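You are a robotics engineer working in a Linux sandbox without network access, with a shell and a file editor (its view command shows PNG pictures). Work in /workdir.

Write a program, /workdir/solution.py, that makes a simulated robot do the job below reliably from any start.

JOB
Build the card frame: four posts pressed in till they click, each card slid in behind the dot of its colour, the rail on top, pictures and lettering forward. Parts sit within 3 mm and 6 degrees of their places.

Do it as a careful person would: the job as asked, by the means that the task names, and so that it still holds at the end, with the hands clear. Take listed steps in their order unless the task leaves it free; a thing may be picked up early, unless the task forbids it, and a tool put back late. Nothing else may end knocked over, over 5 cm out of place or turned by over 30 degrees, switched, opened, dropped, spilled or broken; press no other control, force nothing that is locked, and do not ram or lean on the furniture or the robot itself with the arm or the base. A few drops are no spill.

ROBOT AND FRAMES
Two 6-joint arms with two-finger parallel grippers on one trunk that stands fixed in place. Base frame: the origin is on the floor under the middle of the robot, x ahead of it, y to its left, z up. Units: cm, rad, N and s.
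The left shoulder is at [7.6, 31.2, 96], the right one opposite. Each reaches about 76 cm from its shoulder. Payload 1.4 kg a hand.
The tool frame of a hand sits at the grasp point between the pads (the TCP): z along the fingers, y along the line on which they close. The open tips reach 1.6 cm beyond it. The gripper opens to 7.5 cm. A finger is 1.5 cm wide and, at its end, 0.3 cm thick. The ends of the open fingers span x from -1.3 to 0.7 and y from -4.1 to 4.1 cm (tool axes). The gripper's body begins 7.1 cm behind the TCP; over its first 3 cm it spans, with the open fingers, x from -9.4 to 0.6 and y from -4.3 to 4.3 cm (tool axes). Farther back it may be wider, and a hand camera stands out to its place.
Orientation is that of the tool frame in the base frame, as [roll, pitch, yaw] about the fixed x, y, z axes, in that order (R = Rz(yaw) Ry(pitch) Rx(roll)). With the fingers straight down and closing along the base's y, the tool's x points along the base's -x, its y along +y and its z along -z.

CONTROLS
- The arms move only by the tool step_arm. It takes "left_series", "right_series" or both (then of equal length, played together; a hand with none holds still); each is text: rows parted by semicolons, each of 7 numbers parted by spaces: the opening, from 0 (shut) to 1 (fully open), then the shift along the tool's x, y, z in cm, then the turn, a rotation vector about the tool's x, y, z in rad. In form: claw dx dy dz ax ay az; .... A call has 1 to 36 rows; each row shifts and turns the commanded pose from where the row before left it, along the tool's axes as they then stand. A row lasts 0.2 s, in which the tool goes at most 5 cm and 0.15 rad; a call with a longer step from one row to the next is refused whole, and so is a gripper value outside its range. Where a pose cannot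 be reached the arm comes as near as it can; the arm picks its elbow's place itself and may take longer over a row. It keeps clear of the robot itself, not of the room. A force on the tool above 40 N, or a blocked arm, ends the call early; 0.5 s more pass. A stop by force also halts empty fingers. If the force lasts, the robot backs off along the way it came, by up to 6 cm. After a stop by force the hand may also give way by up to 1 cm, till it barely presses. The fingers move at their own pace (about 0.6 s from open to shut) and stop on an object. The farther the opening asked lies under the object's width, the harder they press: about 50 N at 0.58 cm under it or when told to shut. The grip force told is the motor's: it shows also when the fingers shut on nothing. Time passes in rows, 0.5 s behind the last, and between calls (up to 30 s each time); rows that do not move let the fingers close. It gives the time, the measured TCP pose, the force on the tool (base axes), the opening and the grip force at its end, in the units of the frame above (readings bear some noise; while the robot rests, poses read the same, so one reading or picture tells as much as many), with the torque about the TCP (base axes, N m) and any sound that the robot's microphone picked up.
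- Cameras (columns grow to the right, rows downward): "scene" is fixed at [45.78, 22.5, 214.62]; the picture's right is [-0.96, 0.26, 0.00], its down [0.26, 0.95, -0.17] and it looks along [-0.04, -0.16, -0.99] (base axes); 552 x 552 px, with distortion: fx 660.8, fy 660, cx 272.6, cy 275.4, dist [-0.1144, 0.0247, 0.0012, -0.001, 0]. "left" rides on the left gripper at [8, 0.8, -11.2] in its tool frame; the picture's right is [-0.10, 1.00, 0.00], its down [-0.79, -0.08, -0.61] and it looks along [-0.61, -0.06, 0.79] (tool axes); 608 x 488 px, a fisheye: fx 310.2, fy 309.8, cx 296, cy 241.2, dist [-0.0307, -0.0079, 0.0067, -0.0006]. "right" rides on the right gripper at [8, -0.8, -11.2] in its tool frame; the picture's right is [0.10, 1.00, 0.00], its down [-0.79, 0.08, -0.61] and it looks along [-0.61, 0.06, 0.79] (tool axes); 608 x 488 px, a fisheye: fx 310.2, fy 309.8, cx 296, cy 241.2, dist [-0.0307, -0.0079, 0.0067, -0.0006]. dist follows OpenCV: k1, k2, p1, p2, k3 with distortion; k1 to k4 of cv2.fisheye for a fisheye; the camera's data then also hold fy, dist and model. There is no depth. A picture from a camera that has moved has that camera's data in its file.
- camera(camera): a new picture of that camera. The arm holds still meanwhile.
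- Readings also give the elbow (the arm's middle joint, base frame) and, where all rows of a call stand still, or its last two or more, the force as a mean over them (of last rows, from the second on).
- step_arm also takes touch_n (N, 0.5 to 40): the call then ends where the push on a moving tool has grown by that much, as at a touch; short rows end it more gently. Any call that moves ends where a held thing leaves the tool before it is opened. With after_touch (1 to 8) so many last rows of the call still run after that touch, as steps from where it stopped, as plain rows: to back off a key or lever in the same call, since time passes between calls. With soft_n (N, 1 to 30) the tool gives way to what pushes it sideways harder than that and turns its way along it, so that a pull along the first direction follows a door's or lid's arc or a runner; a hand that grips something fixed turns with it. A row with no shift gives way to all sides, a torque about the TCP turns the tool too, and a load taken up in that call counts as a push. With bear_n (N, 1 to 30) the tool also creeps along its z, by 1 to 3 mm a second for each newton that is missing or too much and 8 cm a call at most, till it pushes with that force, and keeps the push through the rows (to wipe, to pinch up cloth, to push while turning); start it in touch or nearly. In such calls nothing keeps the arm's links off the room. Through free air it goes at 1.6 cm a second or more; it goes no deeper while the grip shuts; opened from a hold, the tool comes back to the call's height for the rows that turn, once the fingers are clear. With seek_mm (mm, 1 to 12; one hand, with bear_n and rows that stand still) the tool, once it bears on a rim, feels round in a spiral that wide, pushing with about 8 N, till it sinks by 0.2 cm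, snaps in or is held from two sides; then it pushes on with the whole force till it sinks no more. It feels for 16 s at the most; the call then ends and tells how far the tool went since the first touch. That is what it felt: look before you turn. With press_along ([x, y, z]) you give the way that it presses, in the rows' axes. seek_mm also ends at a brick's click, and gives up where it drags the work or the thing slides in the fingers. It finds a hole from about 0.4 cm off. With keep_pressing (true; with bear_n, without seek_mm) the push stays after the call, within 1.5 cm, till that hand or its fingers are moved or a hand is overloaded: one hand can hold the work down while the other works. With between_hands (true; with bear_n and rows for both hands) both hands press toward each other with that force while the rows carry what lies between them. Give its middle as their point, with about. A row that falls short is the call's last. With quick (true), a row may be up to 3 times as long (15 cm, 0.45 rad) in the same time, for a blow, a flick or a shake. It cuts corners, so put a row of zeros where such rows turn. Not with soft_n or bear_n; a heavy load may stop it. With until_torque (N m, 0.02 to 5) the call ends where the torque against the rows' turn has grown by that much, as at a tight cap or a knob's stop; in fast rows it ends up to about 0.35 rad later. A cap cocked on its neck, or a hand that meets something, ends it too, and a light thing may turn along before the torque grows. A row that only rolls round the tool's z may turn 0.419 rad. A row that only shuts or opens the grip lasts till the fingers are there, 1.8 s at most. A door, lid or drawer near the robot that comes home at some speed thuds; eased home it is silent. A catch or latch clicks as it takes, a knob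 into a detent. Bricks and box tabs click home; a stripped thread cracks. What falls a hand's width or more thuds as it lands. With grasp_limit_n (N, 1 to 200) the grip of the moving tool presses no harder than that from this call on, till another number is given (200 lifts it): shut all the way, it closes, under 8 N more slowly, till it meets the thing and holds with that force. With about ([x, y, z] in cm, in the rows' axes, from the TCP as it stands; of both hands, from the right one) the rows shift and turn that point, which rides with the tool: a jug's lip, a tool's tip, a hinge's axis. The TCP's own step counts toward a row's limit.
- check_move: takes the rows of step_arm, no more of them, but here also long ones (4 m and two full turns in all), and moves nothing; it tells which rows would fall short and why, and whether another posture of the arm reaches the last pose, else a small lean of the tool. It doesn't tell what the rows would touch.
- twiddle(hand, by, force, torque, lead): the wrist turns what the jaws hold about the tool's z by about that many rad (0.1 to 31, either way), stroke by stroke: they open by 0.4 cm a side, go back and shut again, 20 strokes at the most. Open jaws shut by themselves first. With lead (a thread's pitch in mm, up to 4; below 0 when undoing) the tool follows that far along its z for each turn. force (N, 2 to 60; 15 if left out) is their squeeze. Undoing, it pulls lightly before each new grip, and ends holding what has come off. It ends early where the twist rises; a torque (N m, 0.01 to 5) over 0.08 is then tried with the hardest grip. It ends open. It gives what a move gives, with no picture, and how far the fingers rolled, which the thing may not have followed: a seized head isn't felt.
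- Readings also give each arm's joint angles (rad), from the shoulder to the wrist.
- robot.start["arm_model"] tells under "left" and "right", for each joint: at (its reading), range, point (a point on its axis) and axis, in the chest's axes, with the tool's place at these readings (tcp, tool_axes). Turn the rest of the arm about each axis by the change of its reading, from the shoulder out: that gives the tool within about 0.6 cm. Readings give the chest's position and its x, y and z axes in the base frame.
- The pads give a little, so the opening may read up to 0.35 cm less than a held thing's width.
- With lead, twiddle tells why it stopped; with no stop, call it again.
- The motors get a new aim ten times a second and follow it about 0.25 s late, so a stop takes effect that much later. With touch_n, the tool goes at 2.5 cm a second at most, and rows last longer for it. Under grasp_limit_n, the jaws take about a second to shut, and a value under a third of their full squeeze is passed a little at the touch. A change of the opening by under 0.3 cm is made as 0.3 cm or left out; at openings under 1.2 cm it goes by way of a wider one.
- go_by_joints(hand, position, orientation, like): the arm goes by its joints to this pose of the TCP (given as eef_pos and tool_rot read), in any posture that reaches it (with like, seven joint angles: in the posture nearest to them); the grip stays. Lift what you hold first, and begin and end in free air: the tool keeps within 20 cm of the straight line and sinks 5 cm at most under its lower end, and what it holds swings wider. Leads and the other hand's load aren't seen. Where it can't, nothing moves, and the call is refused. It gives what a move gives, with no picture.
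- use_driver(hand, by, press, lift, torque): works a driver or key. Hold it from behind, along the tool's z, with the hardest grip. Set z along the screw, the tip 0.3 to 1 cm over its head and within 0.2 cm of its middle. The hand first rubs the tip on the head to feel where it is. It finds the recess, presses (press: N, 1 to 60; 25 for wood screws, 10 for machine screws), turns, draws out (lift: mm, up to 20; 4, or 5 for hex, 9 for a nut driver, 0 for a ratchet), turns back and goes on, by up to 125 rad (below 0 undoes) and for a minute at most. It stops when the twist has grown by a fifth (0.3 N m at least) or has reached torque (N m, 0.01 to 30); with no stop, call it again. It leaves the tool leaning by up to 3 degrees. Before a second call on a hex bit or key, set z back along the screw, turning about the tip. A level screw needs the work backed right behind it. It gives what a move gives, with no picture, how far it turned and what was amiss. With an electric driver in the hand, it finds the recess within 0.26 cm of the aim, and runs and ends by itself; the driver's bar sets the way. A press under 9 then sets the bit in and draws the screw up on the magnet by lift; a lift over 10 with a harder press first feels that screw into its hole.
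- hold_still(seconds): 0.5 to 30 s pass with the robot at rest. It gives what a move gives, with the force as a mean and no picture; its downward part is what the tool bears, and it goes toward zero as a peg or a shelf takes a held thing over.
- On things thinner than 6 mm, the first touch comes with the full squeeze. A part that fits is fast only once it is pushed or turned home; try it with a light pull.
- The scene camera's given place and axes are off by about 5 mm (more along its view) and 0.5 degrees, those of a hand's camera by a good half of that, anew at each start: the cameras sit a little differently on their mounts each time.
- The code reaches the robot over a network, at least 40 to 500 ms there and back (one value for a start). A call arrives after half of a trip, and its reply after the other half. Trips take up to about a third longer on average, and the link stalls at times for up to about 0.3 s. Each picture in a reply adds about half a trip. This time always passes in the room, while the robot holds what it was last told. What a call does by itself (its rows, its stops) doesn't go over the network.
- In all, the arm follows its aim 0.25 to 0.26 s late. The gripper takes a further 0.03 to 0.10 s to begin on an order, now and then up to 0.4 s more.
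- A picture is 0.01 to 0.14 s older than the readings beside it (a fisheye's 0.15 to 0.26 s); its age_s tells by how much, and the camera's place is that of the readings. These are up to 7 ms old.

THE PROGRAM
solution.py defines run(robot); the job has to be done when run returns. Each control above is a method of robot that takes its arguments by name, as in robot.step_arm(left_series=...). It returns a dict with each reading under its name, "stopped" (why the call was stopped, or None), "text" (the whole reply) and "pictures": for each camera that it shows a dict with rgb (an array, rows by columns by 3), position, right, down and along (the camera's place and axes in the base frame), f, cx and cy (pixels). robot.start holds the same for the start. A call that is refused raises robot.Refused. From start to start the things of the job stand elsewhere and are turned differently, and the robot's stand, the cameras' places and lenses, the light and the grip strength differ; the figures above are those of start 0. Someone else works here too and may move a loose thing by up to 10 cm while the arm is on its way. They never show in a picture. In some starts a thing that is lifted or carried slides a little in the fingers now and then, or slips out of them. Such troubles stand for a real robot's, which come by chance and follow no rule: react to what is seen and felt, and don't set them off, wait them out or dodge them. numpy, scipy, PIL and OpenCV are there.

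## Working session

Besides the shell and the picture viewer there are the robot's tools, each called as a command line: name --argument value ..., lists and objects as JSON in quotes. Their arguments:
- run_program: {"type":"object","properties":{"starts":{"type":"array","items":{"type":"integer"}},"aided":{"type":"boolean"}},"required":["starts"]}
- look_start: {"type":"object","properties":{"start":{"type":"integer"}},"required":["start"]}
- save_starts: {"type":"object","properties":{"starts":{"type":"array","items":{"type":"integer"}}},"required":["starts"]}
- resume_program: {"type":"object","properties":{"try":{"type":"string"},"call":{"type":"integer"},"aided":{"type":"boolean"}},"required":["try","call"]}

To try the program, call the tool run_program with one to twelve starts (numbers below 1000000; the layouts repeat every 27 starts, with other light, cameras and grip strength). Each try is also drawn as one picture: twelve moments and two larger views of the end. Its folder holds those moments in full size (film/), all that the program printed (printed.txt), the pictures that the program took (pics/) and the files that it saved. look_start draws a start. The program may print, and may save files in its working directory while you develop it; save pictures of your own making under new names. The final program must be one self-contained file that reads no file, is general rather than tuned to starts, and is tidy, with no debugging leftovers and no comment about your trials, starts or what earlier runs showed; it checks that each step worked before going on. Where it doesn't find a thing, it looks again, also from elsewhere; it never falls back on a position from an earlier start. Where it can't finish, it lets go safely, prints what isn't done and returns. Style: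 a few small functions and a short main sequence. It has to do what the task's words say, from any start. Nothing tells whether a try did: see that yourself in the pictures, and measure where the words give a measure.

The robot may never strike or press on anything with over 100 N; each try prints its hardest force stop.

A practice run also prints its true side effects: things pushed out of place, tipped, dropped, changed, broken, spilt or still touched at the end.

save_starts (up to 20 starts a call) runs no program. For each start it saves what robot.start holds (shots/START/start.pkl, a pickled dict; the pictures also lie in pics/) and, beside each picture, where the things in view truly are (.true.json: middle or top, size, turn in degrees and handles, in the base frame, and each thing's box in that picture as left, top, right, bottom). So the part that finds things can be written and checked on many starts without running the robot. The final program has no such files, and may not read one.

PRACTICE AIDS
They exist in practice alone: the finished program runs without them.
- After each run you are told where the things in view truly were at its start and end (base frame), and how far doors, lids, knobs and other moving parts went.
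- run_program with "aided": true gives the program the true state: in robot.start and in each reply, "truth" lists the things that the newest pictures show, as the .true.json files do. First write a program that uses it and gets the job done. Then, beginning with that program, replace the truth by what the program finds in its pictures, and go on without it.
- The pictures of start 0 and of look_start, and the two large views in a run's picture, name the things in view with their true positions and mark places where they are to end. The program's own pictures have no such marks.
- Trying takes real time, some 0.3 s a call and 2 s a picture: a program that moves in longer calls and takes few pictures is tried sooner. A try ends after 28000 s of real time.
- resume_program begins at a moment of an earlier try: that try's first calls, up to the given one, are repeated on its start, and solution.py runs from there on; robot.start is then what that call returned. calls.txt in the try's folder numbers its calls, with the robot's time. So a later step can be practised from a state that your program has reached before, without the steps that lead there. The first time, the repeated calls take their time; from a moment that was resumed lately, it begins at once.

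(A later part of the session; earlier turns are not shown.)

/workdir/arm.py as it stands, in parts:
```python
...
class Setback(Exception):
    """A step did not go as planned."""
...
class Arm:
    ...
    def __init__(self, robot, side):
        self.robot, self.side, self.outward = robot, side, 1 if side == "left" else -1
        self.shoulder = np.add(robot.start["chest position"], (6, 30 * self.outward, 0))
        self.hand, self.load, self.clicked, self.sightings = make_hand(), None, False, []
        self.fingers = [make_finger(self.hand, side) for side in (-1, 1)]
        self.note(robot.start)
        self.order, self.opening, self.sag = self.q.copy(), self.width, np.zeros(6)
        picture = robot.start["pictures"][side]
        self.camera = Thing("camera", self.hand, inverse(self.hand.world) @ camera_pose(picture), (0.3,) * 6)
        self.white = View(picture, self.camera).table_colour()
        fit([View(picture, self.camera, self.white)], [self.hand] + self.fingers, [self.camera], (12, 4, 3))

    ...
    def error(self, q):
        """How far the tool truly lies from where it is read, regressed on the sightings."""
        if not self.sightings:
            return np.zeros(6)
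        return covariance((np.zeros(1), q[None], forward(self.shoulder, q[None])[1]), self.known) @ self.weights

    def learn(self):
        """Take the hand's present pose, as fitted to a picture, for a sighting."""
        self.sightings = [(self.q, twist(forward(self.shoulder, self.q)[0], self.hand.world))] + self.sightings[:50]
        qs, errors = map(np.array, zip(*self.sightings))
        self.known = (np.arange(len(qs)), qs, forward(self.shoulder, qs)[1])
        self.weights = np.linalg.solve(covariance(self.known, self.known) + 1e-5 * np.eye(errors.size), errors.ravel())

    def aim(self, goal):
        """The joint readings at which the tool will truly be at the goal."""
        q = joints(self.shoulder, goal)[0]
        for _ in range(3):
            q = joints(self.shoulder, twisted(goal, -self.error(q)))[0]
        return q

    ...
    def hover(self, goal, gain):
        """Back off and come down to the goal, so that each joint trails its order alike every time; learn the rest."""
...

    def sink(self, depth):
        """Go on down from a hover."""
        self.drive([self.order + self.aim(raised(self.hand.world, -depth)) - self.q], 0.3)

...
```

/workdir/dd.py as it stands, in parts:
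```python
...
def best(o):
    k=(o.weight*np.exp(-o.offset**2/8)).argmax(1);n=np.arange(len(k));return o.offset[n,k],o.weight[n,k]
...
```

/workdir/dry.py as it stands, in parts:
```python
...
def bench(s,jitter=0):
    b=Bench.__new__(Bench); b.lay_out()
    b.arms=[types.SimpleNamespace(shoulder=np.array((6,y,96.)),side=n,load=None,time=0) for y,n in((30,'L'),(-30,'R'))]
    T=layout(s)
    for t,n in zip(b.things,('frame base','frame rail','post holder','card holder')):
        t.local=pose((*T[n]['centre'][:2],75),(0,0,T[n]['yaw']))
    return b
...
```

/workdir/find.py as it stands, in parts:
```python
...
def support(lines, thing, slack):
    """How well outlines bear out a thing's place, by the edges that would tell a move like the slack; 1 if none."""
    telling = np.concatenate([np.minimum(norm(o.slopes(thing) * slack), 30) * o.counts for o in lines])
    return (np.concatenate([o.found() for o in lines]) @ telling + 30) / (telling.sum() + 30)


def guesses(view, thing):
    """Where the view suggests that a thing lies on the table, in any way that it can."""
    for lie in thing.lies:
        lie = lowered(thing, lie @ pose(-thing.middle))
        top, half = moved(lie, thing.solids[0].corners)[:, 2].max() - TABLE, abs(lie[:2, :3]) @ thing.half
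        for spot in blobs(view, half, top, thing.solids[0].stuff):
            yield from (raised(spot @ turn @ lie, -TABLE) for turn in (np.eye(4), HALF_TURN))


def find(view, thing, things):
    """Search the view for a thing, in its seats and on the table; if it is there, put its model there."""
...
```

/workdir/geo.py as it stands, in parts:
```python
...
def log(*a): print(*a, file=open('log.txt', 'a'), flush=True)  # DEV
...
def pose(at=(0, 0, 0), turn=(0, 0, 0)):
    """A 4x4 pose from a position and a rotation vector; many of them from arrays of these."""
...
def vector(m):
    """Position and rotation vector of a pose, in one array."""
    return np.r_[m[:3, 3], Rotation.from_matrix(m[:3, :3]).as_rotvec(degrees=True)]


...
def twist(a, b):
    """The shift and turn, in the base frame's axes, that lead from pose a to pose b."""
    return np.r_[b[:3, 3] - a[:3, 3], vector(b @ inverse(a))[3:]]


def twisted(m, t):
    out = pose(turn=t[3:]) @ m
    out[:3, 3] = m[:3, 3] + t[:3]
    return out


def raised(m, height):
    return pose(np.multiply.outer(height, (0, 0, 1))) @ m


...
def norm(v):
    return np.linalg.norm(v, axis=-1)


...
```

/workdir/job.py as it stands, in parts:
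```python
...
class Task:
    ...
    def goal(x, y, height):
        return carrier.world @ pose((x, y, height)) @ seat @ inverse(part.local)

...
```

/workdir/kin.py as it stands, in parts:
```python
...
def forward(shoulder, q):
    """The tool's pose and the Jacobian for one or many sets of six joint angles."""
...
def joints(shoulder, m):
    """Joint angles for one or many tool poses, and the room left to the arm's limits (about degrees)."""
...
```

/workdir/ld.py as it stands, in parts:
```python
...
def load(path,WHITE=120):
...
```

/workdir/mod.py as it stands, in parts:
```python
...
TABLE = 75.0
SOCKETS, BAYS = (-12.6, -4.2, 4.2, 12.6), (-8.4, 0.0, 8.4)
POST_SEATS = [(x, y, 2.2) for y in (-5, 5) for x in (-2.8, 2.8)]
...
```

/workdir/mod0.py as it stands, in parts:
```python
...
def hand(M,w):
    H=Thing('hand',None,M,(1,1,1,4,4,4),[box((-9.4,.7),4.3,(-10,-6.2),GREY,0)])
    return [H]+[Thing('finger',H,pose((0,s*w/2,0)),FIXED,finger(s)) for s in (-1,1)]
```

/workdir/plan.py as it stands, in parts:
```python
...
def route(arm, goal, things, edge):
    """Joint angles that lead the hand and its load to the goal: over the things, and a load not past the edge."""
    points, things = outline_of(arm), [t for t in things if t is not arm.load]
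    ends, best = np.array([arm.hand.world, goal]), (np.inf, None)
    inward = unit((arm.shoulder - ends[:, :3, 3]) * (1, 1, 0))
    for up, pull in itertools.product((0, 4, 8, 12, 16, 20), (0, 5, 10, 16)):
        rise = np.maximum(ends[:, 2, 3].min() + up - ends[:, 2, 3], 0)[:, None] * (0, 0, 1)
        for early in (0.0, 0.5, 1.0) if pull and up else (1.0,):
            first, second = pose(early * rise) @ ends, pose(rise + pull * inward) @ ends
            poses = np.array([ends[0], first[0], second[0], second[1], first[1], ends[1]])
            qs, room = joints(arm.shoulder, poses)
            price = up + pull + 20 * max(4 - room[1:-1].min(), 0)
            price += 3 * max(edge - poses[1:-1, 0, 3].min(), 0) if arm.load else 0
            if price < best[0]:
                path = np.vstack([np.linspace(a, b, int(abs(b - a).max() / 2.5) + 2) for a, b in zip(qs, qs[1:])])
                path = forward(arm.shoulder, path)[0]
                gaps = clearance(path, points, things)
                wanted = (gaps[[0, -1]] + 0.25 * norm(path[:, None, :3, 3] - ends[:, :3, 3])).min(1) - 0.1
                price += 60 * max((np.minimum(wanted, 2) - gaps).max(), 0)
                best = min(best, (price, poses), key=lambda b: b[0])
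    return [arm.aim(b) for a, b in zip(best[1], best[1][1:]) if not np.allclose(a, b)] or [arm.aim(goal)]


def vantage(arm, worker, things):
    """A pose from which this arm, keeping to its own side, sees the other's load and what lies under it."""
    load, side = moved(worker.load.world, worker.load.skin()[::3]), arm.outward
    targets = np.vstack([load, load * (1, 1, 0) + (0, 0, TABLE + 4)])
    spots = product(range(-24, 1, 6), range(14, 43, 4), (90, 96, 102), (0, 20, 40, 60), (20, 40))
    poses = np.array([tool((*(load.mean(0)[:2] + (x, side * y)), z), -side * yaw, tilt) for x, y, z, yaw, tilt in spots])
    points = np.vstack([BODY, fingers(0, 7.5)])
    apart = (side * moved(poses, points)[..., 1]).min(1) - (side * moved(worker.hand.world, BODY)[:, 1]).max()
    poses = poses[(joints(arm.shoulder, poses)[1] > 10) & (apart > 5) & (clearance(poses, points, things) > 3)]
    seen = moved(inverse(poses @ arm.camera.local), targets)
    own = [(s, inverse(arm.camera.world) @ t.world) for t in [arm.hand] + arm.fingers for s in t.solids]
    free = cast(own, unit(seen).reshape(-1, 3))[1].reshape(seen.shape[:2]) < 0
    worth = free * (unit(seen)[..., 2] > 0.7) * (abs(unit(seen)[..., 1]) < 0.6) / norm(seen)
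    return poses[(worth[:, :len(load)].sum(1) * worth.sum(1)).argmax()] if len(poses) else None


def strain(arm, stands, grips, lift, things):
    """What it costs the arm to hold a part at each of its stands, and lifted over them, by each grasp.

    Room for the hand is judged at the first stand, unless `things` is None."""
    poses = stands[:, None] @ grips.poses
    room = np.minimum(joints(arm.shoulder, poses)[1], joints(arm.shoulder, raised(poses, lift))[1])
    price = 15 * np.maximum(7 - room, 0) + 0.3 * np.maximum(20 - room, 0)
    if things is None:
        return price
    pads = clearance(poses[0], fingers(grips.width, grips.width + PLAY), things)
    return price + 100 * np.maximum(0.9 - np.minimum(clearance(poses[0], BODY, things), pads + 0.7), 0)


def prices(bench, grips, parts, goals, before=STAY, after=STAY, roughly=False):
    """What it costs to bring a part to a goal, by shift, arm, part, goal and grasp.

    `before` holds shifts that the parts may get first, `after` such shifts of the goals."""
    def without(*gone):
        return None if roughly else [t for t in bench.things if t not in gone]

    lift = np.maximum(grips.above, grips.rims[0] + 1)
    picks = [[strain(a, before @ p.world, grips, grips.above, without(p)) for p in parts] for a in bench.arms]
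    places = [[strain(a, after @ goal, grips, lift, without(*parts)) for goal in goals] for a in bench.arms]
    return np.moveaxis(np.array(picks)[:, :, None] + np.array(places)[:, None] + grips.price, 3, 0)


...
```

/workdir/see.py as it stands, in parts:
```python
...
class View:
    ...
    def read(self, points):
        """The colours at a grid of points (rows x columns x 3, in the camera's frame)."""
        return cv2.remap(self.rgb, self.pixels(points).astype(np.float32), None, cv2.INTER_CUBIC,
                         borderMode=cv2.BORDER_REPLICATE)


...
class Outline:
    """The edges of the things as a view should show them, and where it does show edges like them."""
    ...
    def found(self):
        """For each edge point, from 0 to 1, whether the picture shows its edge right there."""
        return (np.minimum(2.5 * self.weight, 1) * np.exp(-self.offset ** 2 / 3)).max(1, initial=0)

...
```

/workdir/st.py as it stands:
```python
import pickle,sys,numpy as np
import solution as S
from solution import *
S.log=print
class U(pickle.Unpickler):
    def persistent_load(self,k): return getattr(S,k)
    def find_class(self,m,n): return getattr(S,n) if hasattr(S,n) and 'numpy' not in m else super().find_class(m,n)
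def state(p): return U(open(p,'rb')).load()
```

View /workdir/v/a.png

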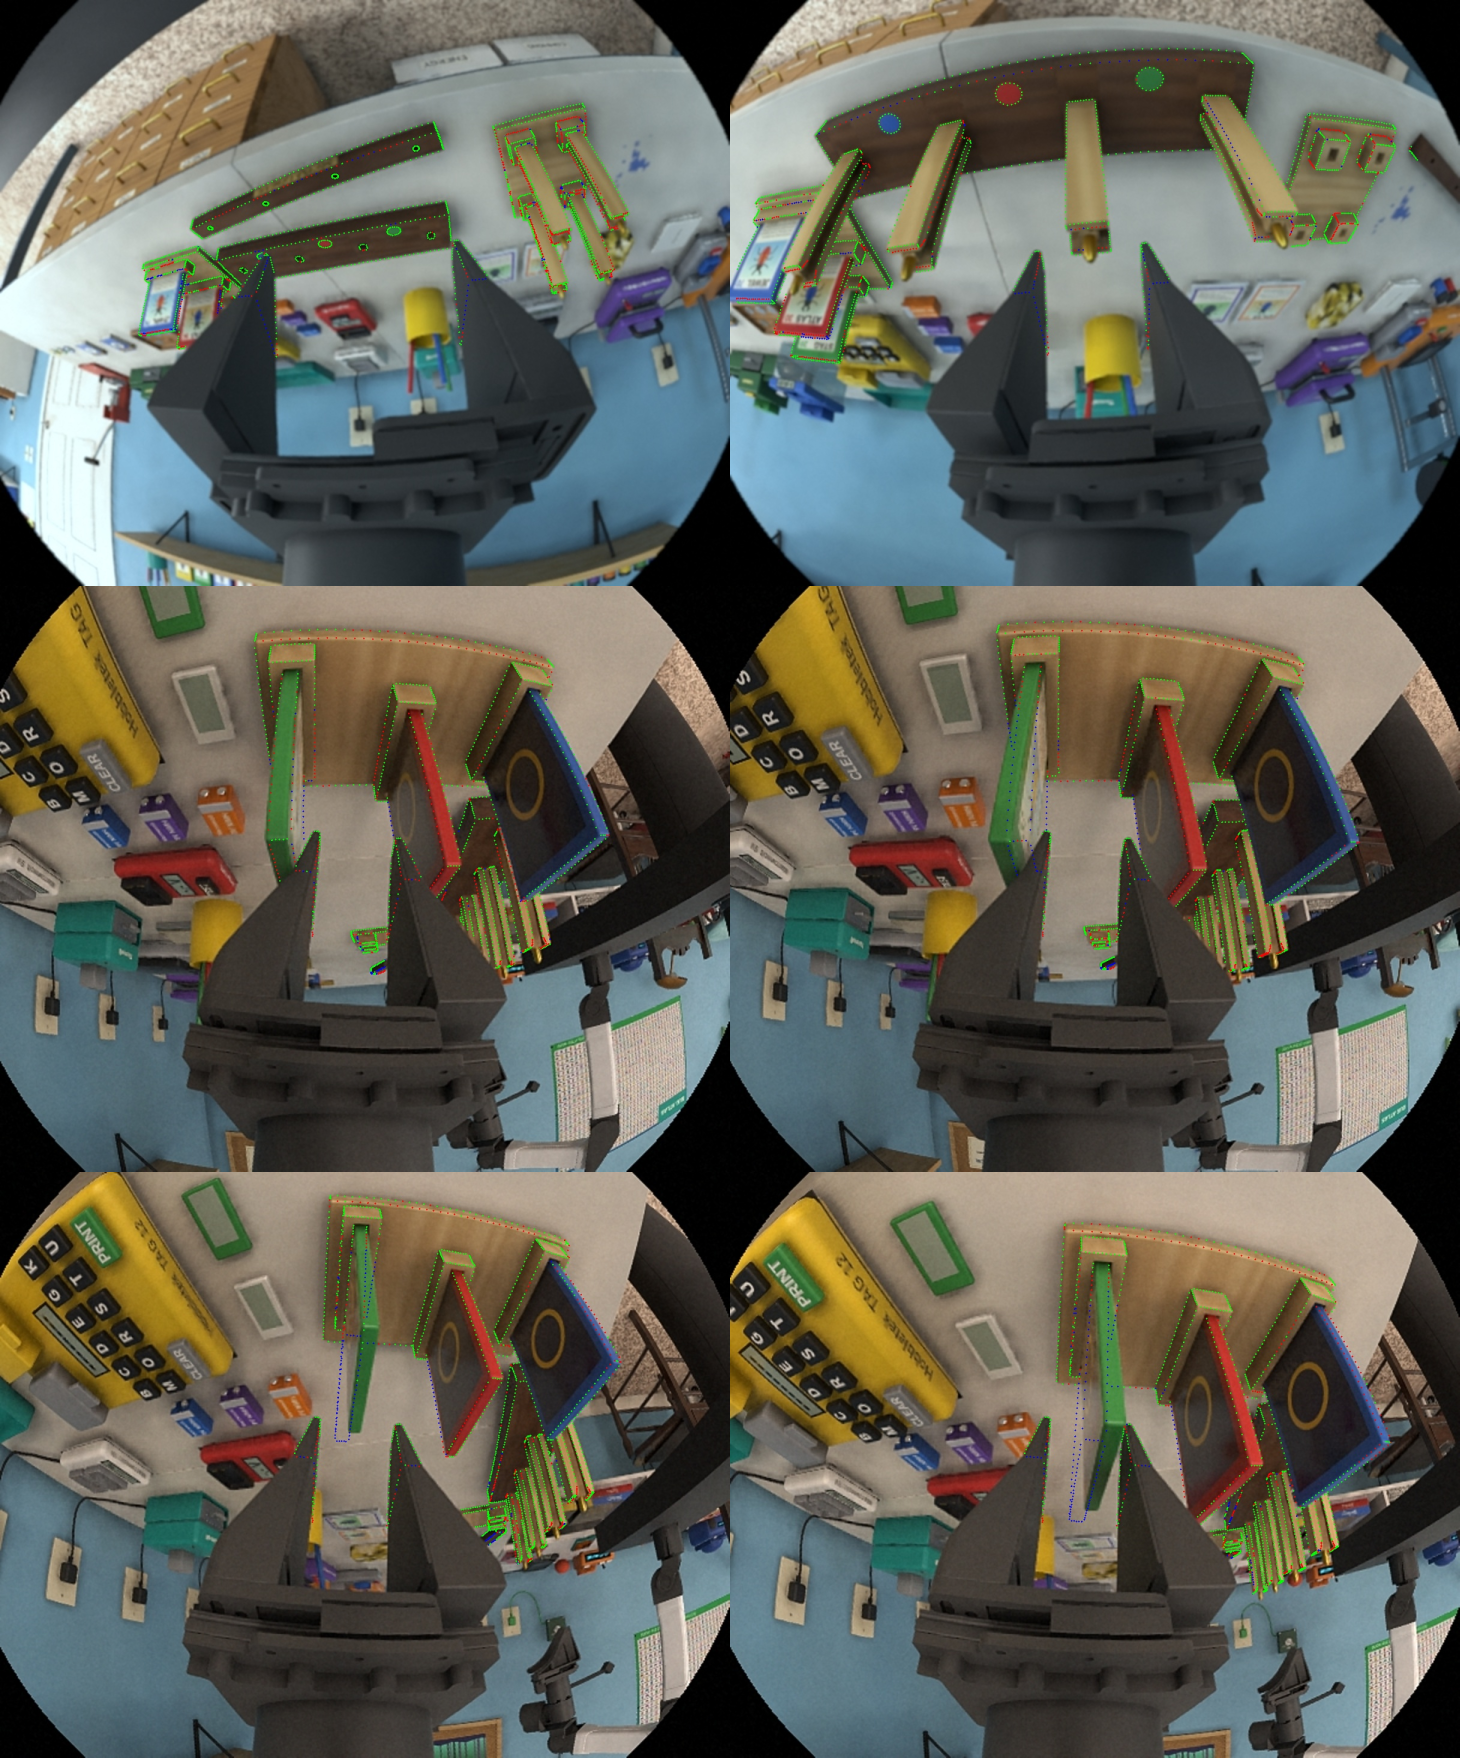

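```bash
cd /workdir && cat > t36.py <<'E'
from st import *
b=state('runs/023_start3/state_317.pkl')
a=b.arms[1]
for n in (42,43):
    d=pickle.load(open('runs/023_start3/%03d.pkl'%n,'rb'))
    print(n,'hand',vector(d['hand']),'q',d['q'],'read',vector(forward(a.shoulder,d['q'])[0]),'room',joints(a.shoulder,d['hand']))
    print([vector(w) for nm,w,p in d['things'] if nm=='card'][:3])
print('order',a.order,'q',a.q,'sag',a.sag,'err',a.error(a.q))
for q,e in a.sightings[:12]: print(q,e)
E
python3 t36.py; grep -n "" runs/023_start3/calls.txt | awk '/ 31[01]\.|31[2-7]\./' | cut -c1-200 | head
```

```text
42 hand [  53.36  -18.21   85.93 -108.49  118.71   35.34] q [  8.49  67.12 -61.38  -4.5   30.02  74.39] read [  54.36  -18.07   85.91 -105.93  120.7    37.07] room (array([  8.86,  59.66, -47.23, -11.63,  29.08,  76.2 ]), np.float64(6.57838853084678))
[array([ 43.79, -17.13,  76.  ,  -0.  ,  -0.  , -92.91]), array([ 49.91, -15.04,  76.  ,  -0.  ,  -0.  , -92.91]), array([ 55.8 , -17.74,  76.  ,  -0.51,   0.52, -92.31])]
43 hand [  53.89  -17.88   85.67 -108.19  116.4    34.41] q [  8.3   67.19 -61.04  -6.86  30.79  75.47] read [  55.29  -17.89   85.71 -106.05  117.84   35.82] room (array([  8.87,  58.63, -44.6 , -15.09,  29.9 ,  76.66]), np.float64(7.81727382324712))
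[array([ 43.86, -17.55,  76.  ,  -0.  ,  -0.  , -90.93]), array([ 49.9 , -15.25,  76.  ,  -0.  ,  -0.  , -90.93]), array([ 55.88, -17.75,  76.  ,  -0.57,   0.54, -90.01])]
order [  7.89  65.44 -58.54 -12.28  30.92  76.41] q [  8.3   67.19 -61.04  -6.86  30.79  75.47] sag [-0.24  1.01 -1.5   1.01  0.2   0.66] err [-1.   -0.13  0.03 -0.75 -1.47  1.92]
[  8.49  67.12 -61.38  -4.5   30.02  74.39] [-1.   -0.14  0.02 -0.7  -1.44  1.96]
[  5.68  10.29  15.74 -64.64   9.81   9.44] [-1.18 -0.47  0.34 -1.56 -0.67  1.05]
[  5.68  10.29  15.74 -64.64   9.81   9.44] [-1.22 -0.48  0.38 -1.59 -0.76  1.04]
[ 24.84   5.69  20.28 -62.61 -14.3  -21.11] [-1.31 -0.41  0.47 -1.56 -0.49  0.84]
[ 24.84   5.69  20.28 -62.61 -14.3  -21.11] [-1.31 -0.4   0.46 -1.59 -0.54  0.86]
[ 43.7   32.42  -2.81 -60.35 -25.28 -38.06] [-1.25 -0.18  0.25 -1.29 -0.98  1.37]
[ 43.7   32.42  -2.81 -60.35 -25.28 -38.06] [-1.25 -0.17  0.25 -1.31 -0.94  1.32]
[ 35.15  16.97   6.97 -57.33 -20.66 -29.56] [-1.4  -0.22  0.41 -1.57 -0.51  0.99]
[ 35.15  16.97   6.97 -57.33 -20.66 -29.56] [-1.41 -0.22  0.42 -1.57 -0.53  1.02]
[ 35.21 -23.95  36.12 -36.14  -8.44 -18.31] [-1.33 -0.28  0.45 -1.3  -1.13  1.08]
147:147 311.3 s step_arm
148:148 311.7 s camera
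149:149 314.6 s step_arm
150:150 317.1 s step_arm
151:151 317.5 s camera
513:513 1313.0 s step_arm
```

```bash
cd /workdir && mkdir -p old5 && cp geo.py mod.py see.py find.py kin.py arm.py plan.py job.py old5/ && python3 - <<'E'
import re
def sub(f,a,b,n=1):
    s=open(f).read(); assert s.count(a)>=1,(f,a); 
    if n: assert s.count(a)==n,(f,a,s.count(a))
    open(f,'w').write(s.replace(a,b))
sub('geo.py','''def twisted(m, t):
    out = pose(turn=t[3:]) @ m
    out[:3, 3] = m[:3, 3] + t[:3]
''','''def twisted(m, t):
    out = pose(turn=t[3:]) @ m
    out[..., :3, 3] = m[..., :3, 3] + t[:3]
''')
sub('geo.py','''def raised(m, height):''','''def alike(a, b):
    """Whether two poses differ by less than about half a centimetre and ten degrees."""
    return norm(twist(a, b) / np.repeat((0.5, 10), 3)) < 1


def raised(m, height):''')
# arm: room with the usual error
sub('arm.py','''self.order, self.opening, self.sag = self.q.copy(), self.width, np.zeros(6)''','''self.order, self.opening, self.sag, self.bias = self.q.copy(), self.width, np.zeros(6), np.zeros(6)''')
sub('arm.py','''        self.known = (np.arange(len(qs)), qs, forward(self.shoulder, qs)[1])
''','''        self.known, self.bias = (np.arange(len(qs)), qs, forward(self.shoulder, qs)[1]), errors.mean(0)
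''')
sub('arm.py','''    def aim(self, goal):''','''    def room(self, poses):
        """How far the arm stays from its limits (about degrees) with the tool truly at these poses."""
        return joints(self.shoulder, twisted(poses, -self.bias))[1]

    def aim(self, goal):''')
sub('arm.py','''    def sink(self, depth):''','''    def align(self, goal, within):
        """Hover till the hand is right over the goal."""
        for _ in range(5):
            log("miss", twist(goal, self.hand.world))  # DEV
            if norm(twist(goal, self.hand.world)[:3] * (1, 1, 0.5)) < within:
                return
            self.hover(goal, 0.9)
        raise Setback(f"the {self.side} hand does not get to its goal")

    def sink(self, depth):''')
sub('plan.py','''            qs, room = joints(arm.shoulder, poses)
            price = up + pull + 20 * max(4 - room[1:-1].min(), 0)
''','''            price = up + pull + 20 * max(4 - arm.room(poses[1:-1]).min(), 0)
''')
sub('plan.py','''            if price < best[0]:
''','''            if price < best[0]:
                qs = joints(arm.shoulder, poses)[0]
''')
sub('plan.py','''(joints(arm.shoulder, poses)[1] > 10)''','''(arm.room(poses) > 10)''')
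sub('plan.py','''    room = np.minimum(joints(arm.shoulder, poses)[1], joints(arm.shoulder, raised(poses, lift))[1])
''','''    room = np.minimum(arm.room(poses), arm.room(raised(poses, lift)))
''')
sub('plan.py','''    picks = [[strain(a, before @ p.world, grips, grips.above, without(p)) for p in parts] for a in bench.arms]
''','''    picks = [[strain(a, before @ p.world, grips, lift if p.parent is bench.base else grips.above, without(p))
              for p in parts] for a in bench.arms]
''')
sub('mod.py','''SOCKETS, BAYS = (-12.6, -4.2, 4.2, 12.6), (-8.4, 0.0, 8.4)''','''PITCH = 8.4
SOCKETS, BAYS = PITCH * np.array([-1.5, -0.5, 0.5, 1.5]), PITCH * np.array([-1, 0, 1])''')
sub('find.py','''def guesses(view, thing):''','''def one_off(lines, thing):
    """Whether a thing whose holes repeat would suit the pictures better one hole further along."""
    here, shares = thing.local, []
    for step in (0, -PITCH, PITCH) if thing.half[0] > PITCH else (0,):
        thing.local = here @ pose((step, 0, 0))
        shares.append(support([Outline(o.view, o.things, 3, thing) for o in lines], thing, (1, 1, 1, 0, 0, 0)))
    thing.local = here
    if len(shares) > 1: log("alias", thing.name, np.array(shares))  # DEV
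    return max(shares) > shares[0] + 0.02


def guesses(view, thing):''')
E
cat > t37.py <<'E'
from ld import *
import glob,find
find.log=lambda *a: out.append(a[2])
for d in sorted(glob.glob('runs/023_start[067]')):
    L=[l for l in open(d+'/log.txt') if l.startswith('look')]
    for l in L:
        w=l.split()
        if w[2]=='None': continue
        b=load(d+'/%03d.pkl'%int(w[1]))
        names=[x for x in ('base','rail') if x+' 0' in l and '('+x not in l]
        for x in names:
            t=getattr(b,x)
            if t is b.load: continue
            out=[]
            o=Outline(b.view,b.scene,3)
            r=one_off([o],t)
            s=out[0]
            if r or s[0]-s[1:].max()<0.12: print(d[-6:],w[1],w[2],x,r,s)
E
time python3 t37.py
```

```text
start0 13 l rail True [0.66 0.76 0.52]
start0 14 l rail True [0.51 0.6  0.4 ]
start0 17 l rail False [0.95 0.87 0.73]
start0 54 r base False [0.93 0.87 0.83]
start0 56 r base False [0.92 0.85 0.82]
start0 66 r base False [0.84 0.85 0.73]
start0 68 r base False [0.87 0.85 0.74]
start0 78 r base False [0.85 0.76 0.57]
start0 80 r base False [0.87 0.79 0.62]
start0 84 l rail True [0.84 0.89 0.78]
start0 85 l rail False [0.79 0.79 0.77]
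start0 87 l base False [0.96 0.91 0.91]
start0 88 r rail True [0.57 0.77 0.34]
start0 89 l base False [0.95 0.9  0.89]
start0 90 r rail True [0.61 0.85 0.43]
start0 91 l base False [0.94 0.92 0.89]
start0 92 r rail True [0.61 0.84 0.43]
start0 93 l rail True [0.52 0.52 0.62]
start0 94 r rail True [0.62 0.85 0.45]
start0 95 l rail True [0.55 0.9  0.34]
start0 96 r rail True [0.45 0.91 0.35]
start6 15 l rail True [0.74 0.8  0.56]
start6 16 l rail True [0.62 0.68 0.52]
start6 19 l rail False [0.95 0.88 0.72]
start6 35 l base False [0.87 0.45 0.77]
start6 55 r base False [0.92 0.82 0.89]
start6 57 r base False [0.89 0.76 0.87]
start6 59 r base False [0.9  0.78 0.87]
start6 61 r base False [0.9  0.78 0.87]
start6 63 r base False [0.9  0.77 0.89]
start6 65 r base False [0.9  0.76 0.89]
start6 72 r base False [0.88 0.71 0.8 ]
start6 81 r base False [0.82 0.53 0.74]
start6 83 r base False [0.82 0.67 0.73]
start6 85 r base False [0.81 0.62 0.7 ]
start6 89 l rail False [0.95 0.88 0.68]
start6 90 l rail False [0.88 0.83 0.69]
start6 92 l base False [0.98 0.89 0.92]
start6 98 l rail False [0.9  0.84 0.66]
start7 8 r base False [0.97 0.9  0.82]
start7 10 r base False [0.95 0.92 0.8 ]
start7 38 r base False [0.9  0.83 0.76]
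start7 40 r base False [0.88 0.84 0.78]
start7 42 r base False [0.92 0.88 0.83]
start7 44 r base False [0.9  0.84 0.79]
start7 46 r base False [0.91 0.84 0.79]
start7 48 r base False [0.91 0.85 0.8 ]
start7 50 r base False [0.9  0.85 0.8 ]
start7 52 r base False [0.9  0.84 0.8 ]
start7 61 r base False [0.91 0.84 0.74]
start7 77 r rail False [0.93 0.7  0.83]
start7 78 r rail False [0.92 0.72 0.83]
start7 80 r base False [0.97 0.87 0.85]
start7 84 r rail False [0.93 0.7  0.83]
real	0m15.564s
user	0m14.852s
sys	0m0.481s
```

```bash
cd /workdir && python3 -c "
import cv2,numpy as np
ims=[cv2.resize(cv2.imread('runs/023_start%d/%03d.jpg'%n),None,fx=.6,fy=.6,interpolation=cv2.INTER_AREA) for n in ((0,13),(0,14),(6,15),(0,85))]
cv2.imwrite('v/a.png',np.vstack([np.hstack(ims[:2]),np.hstack(ims[2:])]))"
```

```text
(no output)
```

View /workdir/v/a.png

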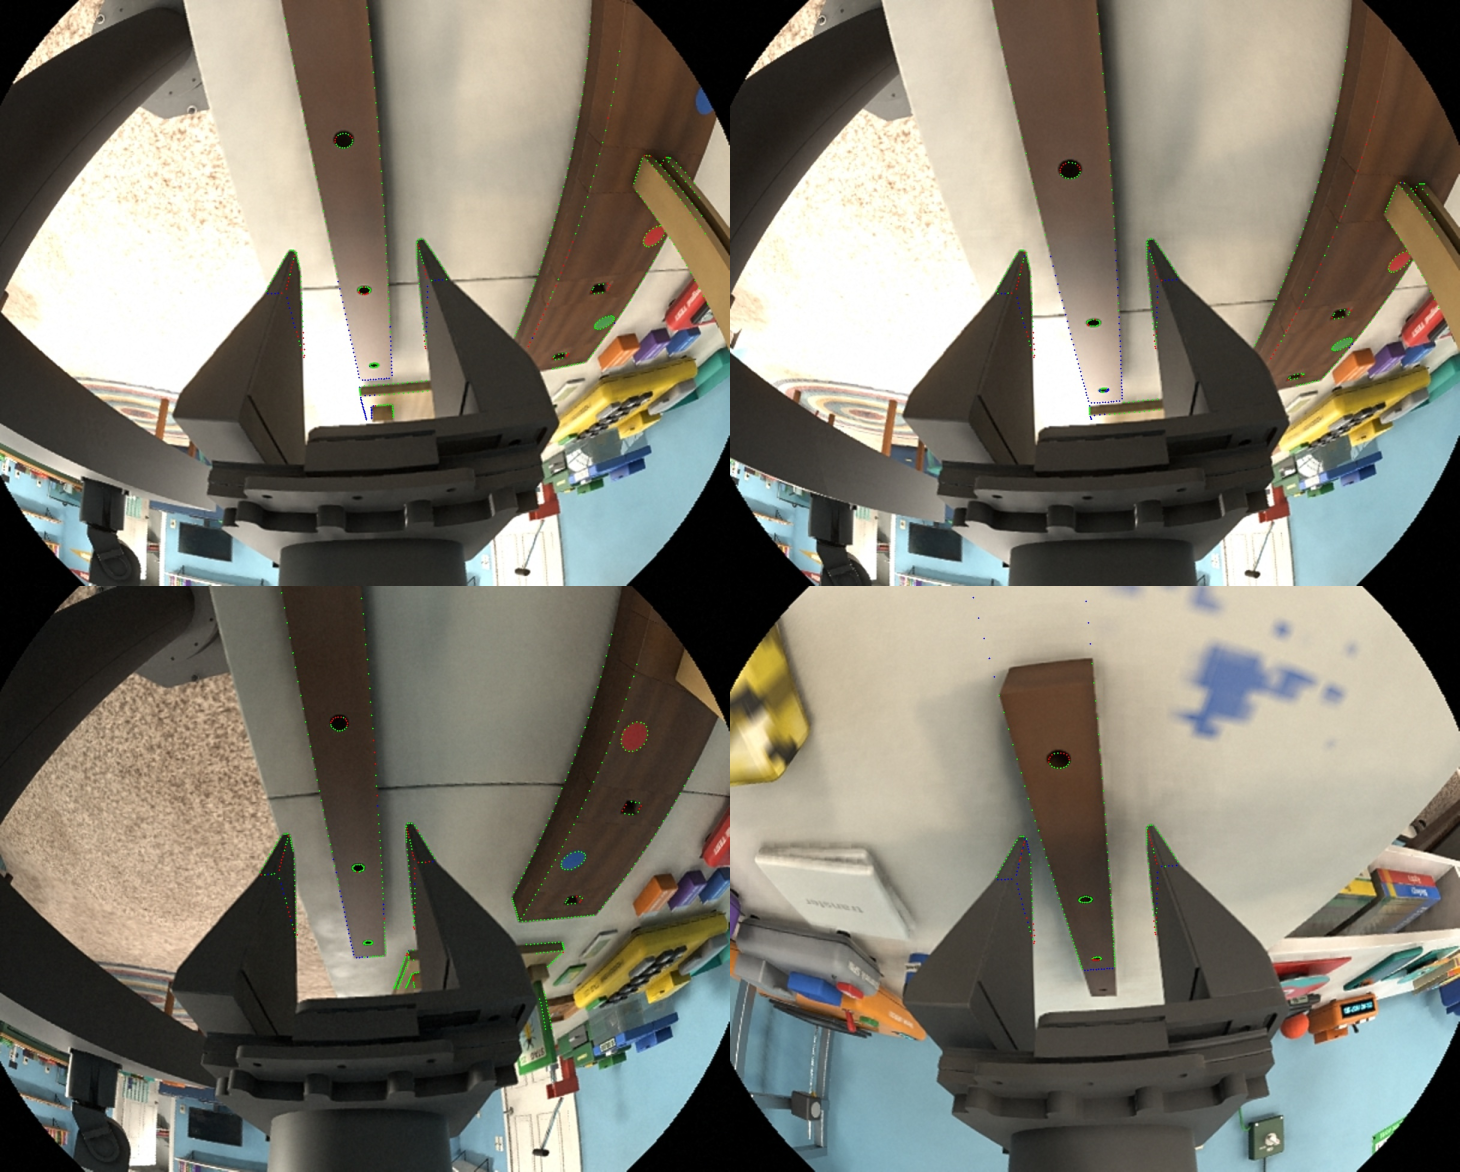

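```bash
cd /workdir && python3 - <<'E'
s=open('find.py').read()
a=s.index('def one_off'); b=s.index('def guesses')
s=s[:a]+'''def one_off(lines, thing):
    """Whether a thing whose holes repeat would explain more of the pictures' edges one hole further along."""
    here, explained = thing.local, []
    for step in (0, -PITCH, PITCH) if thing.half[0] > PITCH else (0,):
        thing.local = here @ pose((step, 0, 0))
        explained.append(sum((o.found() - 0.1) @ o.counts for o in (Outline(o.view, o.things, 3, thing) for o in lines)))
    thing.local = here
    if len(explained) > 1: log("alias", thing.name, np.array(explained))  # DEV
    return max(explained) > explained[0] + 4


'''+s[b:]
open('find.py','w').write(s)
E
sed -i 's/<0.12/<14/; s/start\[067\]/start[05679]/' t37.py; python3 t37.py
```

```text
start0 13 l rail False [73.56 64.35 76.21]
start0 14 l rail False [48.52 45.76 43.94]
start0 17 l rail False [133.41  79.16 123.32]
start0 44 l base False [248.85 248.41  95.08]
start0 45 r base False [216.   203.4   60.67]
start0 46 l base True [228.84 241.82  88.05]
start0 47 r base True [191.5  207.58  61.26]
start0 56 r base False [234.14 183.19 222.25]
start0 68 r base False [324.15 311.48 184.59]
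start0 80 r base False [164.71  62.5  151.45]
start0 84 l rail True [156.21 236.18  97.64]
start0 85 l rail True [106.73 134.09  71.46]
start0 87 l base False [54.09 55.13 30.8 ]
start0 88 r rail True [ 70.62 127.81  26.74]
start0 89 l base False [56.53 56.8  30.91]
start0 90 r rail True [ 89.39 154.8   44.82]
start0 91 l base False [50.72 50.76 29.89]
start0 92 r rail True [ 89.08 152.99  44.21]
start0 93 l rail True [47.6  53.31 44.79]
start0 94 r rail True [ 94.04 155.99  49.2 ]
start0 95 l rail True [ 93.37 137.4   57.28]
start0 96 r rail True [ 56.85 136.81  35.84]
start5 36 l rail False [60.39 54.22 52.94]
start5 42 l rail False [47.89 46.62 37.81]
start5 43 l rail True [35.7  39.96 24.34]
start5 96 r base True [195.61 207.29  90.48]
start5 103 l base False [29.78 20.22 28.88]
start5 105 l base False [27.35 19.3  27.1 ]
start5 107 l base False [27.62 20.1  27.28]
start5 109 l base False [26.42 20.35 26.14]
start5 111 l rail False [47.44 48.02 40.83]
start6 15 l rail False [93.43 71.82 83.45]
start6 16 l rail False [67.49 55.08 64.4 ]
start6 33 l base False [114.22  36.76 114.96]
start6 35 l base True [ 99.53  25.29 151.52]
start6 46 r base False [209.01  49.67 203.77]
start6 48 r base True [214.73  55.34 229.74]
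start6 63 r base False [238.66 124.46 237.47]
start6 65 r base False [242.83 121.08 235.37]
start6 74 r base False [273.44 275.42 146.38]
start6 83 r base True [149.36 161.48  60.63]
start6 92 l base False [71.35 53.41 67.23]
start6 94 l base False [38.2  20.65 33.05]
start6 96 l base False [36.23 20.72 33.34]
start7 8 r base False [102.49  95.18  55.51]
start7 10 r base False [86.65 84.58 48.45]
start7 31 r base True [299.19 148.71 317.55]
start7 32 l base False [228.21  83.42 214.65]
start7 34 l base False [218.75  83.1  218.94]
start7 38 r base False [160.74  73.87 158.71]
start7 40 r base False [161.6   82.57 161.24]
start7 42 r base True [213.34 112.53 237.33]
start7 44 r base False [163.34  80.61 162.34]
start7 46 r base False [162.67  79.5  160.03]
start7 48 r base False [166.61  83.12 164.81]
start7 50 r base False [164.83  80.69 163.19]
start7 52 r base False [168.08  88.5  168.72]
start7 80 r base False [34.47 31.08 18.23]
start7 82 r base False [33.12 27.91 19.26]
start9 13 l rail False [47.59 47.84 39.97]
start9 14 l rail False [40.86 43.37 31.45]
start9 28 l base False [99.89 89.51 18.23]
start9 48 l base False [231.86  87.77 228.64]
```

```bash
cd /workdir && cat > t37.py <<'E'
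from ld import *
import glob
R=[]
for d in sorted(glob.glob('runs/023_start[05679]')):
    L=[l for l in open(d+'/log.txt') if l.startswith('look')]
    for l in L:
        w=l.split()
        if w[2]=='None': continue
        b=load(d+'/%03d.pkl'%int(w[1]))
        names=[x for x in ('base','rail') if x+' 0' in l and '('+x not in l]
        for x in names:
            t=getattr(b,x)
            if t is b.load: continue
            here=t.local; r=[]
            for step in (0,-PITCH,PITCH):
                t.local=here@pose((step,0,0)); o=Outline(b.view,b.scene,3,t); r.append((o.found()@o.counts,o.counts.sum()))
            R.append((d[-1]+'/'+w[1]+x,np.array(r)))
for c in (.1,.3,.4,.5,.6):
    v=sorted([(round((r[1:,0]-c*r[1:,1]).max()-(r[0,0]-c*r[0,1])),n) for n,r in R],reverse=True)
    print(c,v[:20])
E
python3 t37.py
```

```text
0.1 [(80, '0/96rail'), (80, '0/84rail'), (65, '0/90rail'), (64, '0/92rail'), (62, '0/94rail'), (59, '0/88rail'), (52, '6/35base'), (44, '0/95rail'), (27, '0/85rail'), (24, '7/42base'), (18, '7/31base'), (16, '0/47base'), (15, '6/48base'), (13, '0/46base'), (12, '6/83base'), (12, '5/96base'), (6, '0/93rail'), (4, '5/43rail'), (3, '9/14rail'), (3, '0/13rail')]
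0.3 [(82, '0/96rail'), (63, '0/84rail'), (61, '0/90rail'), (60, '0/92rail'), (58, '0/94rail'), (55, '0/88rail'), (49, '0/95rail'), (33, '6/35base'), (18, '0/85rail'), (14, '5/43rail'), (13, '9/14rail'), (11, '5/111rail'), (10, '9/13rail'), (9, '7/42base'), (9, '5/42rail'), (7, '0/93rail'), (7, '0/14rail'), (4, '5/36rail'), (1, '0/13rail'), (0, '0/91base')]
0.4 [(82, '0/96rail'), (59, '0/90rail'), (58, '0/92rail'), (56, '0/94rail'), (55, '0/84rail'), (53, '0/88rail'), (51, '0/95rail'), (23, '6/35base'), (19, '5/43rail'), (18, '9/14rail'), (16, '5/111rail'), (15, '9/13rail'), (14, '5/42rail'), (13, '0/85rail'), (13, '0/14rail'), (12, '0/93rail'), (9, '5/36rail'), (6, '0/13rail'), (3, '6/16rail'), (1, '7/42base')]
0.5 [(83, '0/96rail'), (57, '0/90rail'), (56, '0/92rail'), (55, '0/94rail'), (54, '0/95rail'), (51, '0/88rail'), (47, '0/84rail'), (24, '5/43rail'), (23, '9/14rail'), (21, '5/111rail'), (20, '9/13rail'), (19, '5/42rail'), (18, '0/14rail'), (17, '0/93rail'), (14, '6/35base'), (14, '5/36rail'), (11, '0/13rail'), (9, '0/85rail'), (8, '6/16rail'), (0, '5/109base')]
0.6 [(84, '0/96rail'), (56, '0/95rail'), (56, '0/90rail'), (55, '0/92rail'), (53, '0/94rail'), (49, '0/88rail'), (38, '0/84rail'), (29, '5/43rail'), (28, '9/14rail'), (26, '5/111rail'), (25, '9/13rail'), (24, '5/42rail'), (23, '0/14rail'), (22, '0/93rail'), (19, '5/36rail'), (16, '0/13rail'), (13, '6/16rail'), (4, '6/35base'), (4, '6/15rail'), (4, '0/85rail')]
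```

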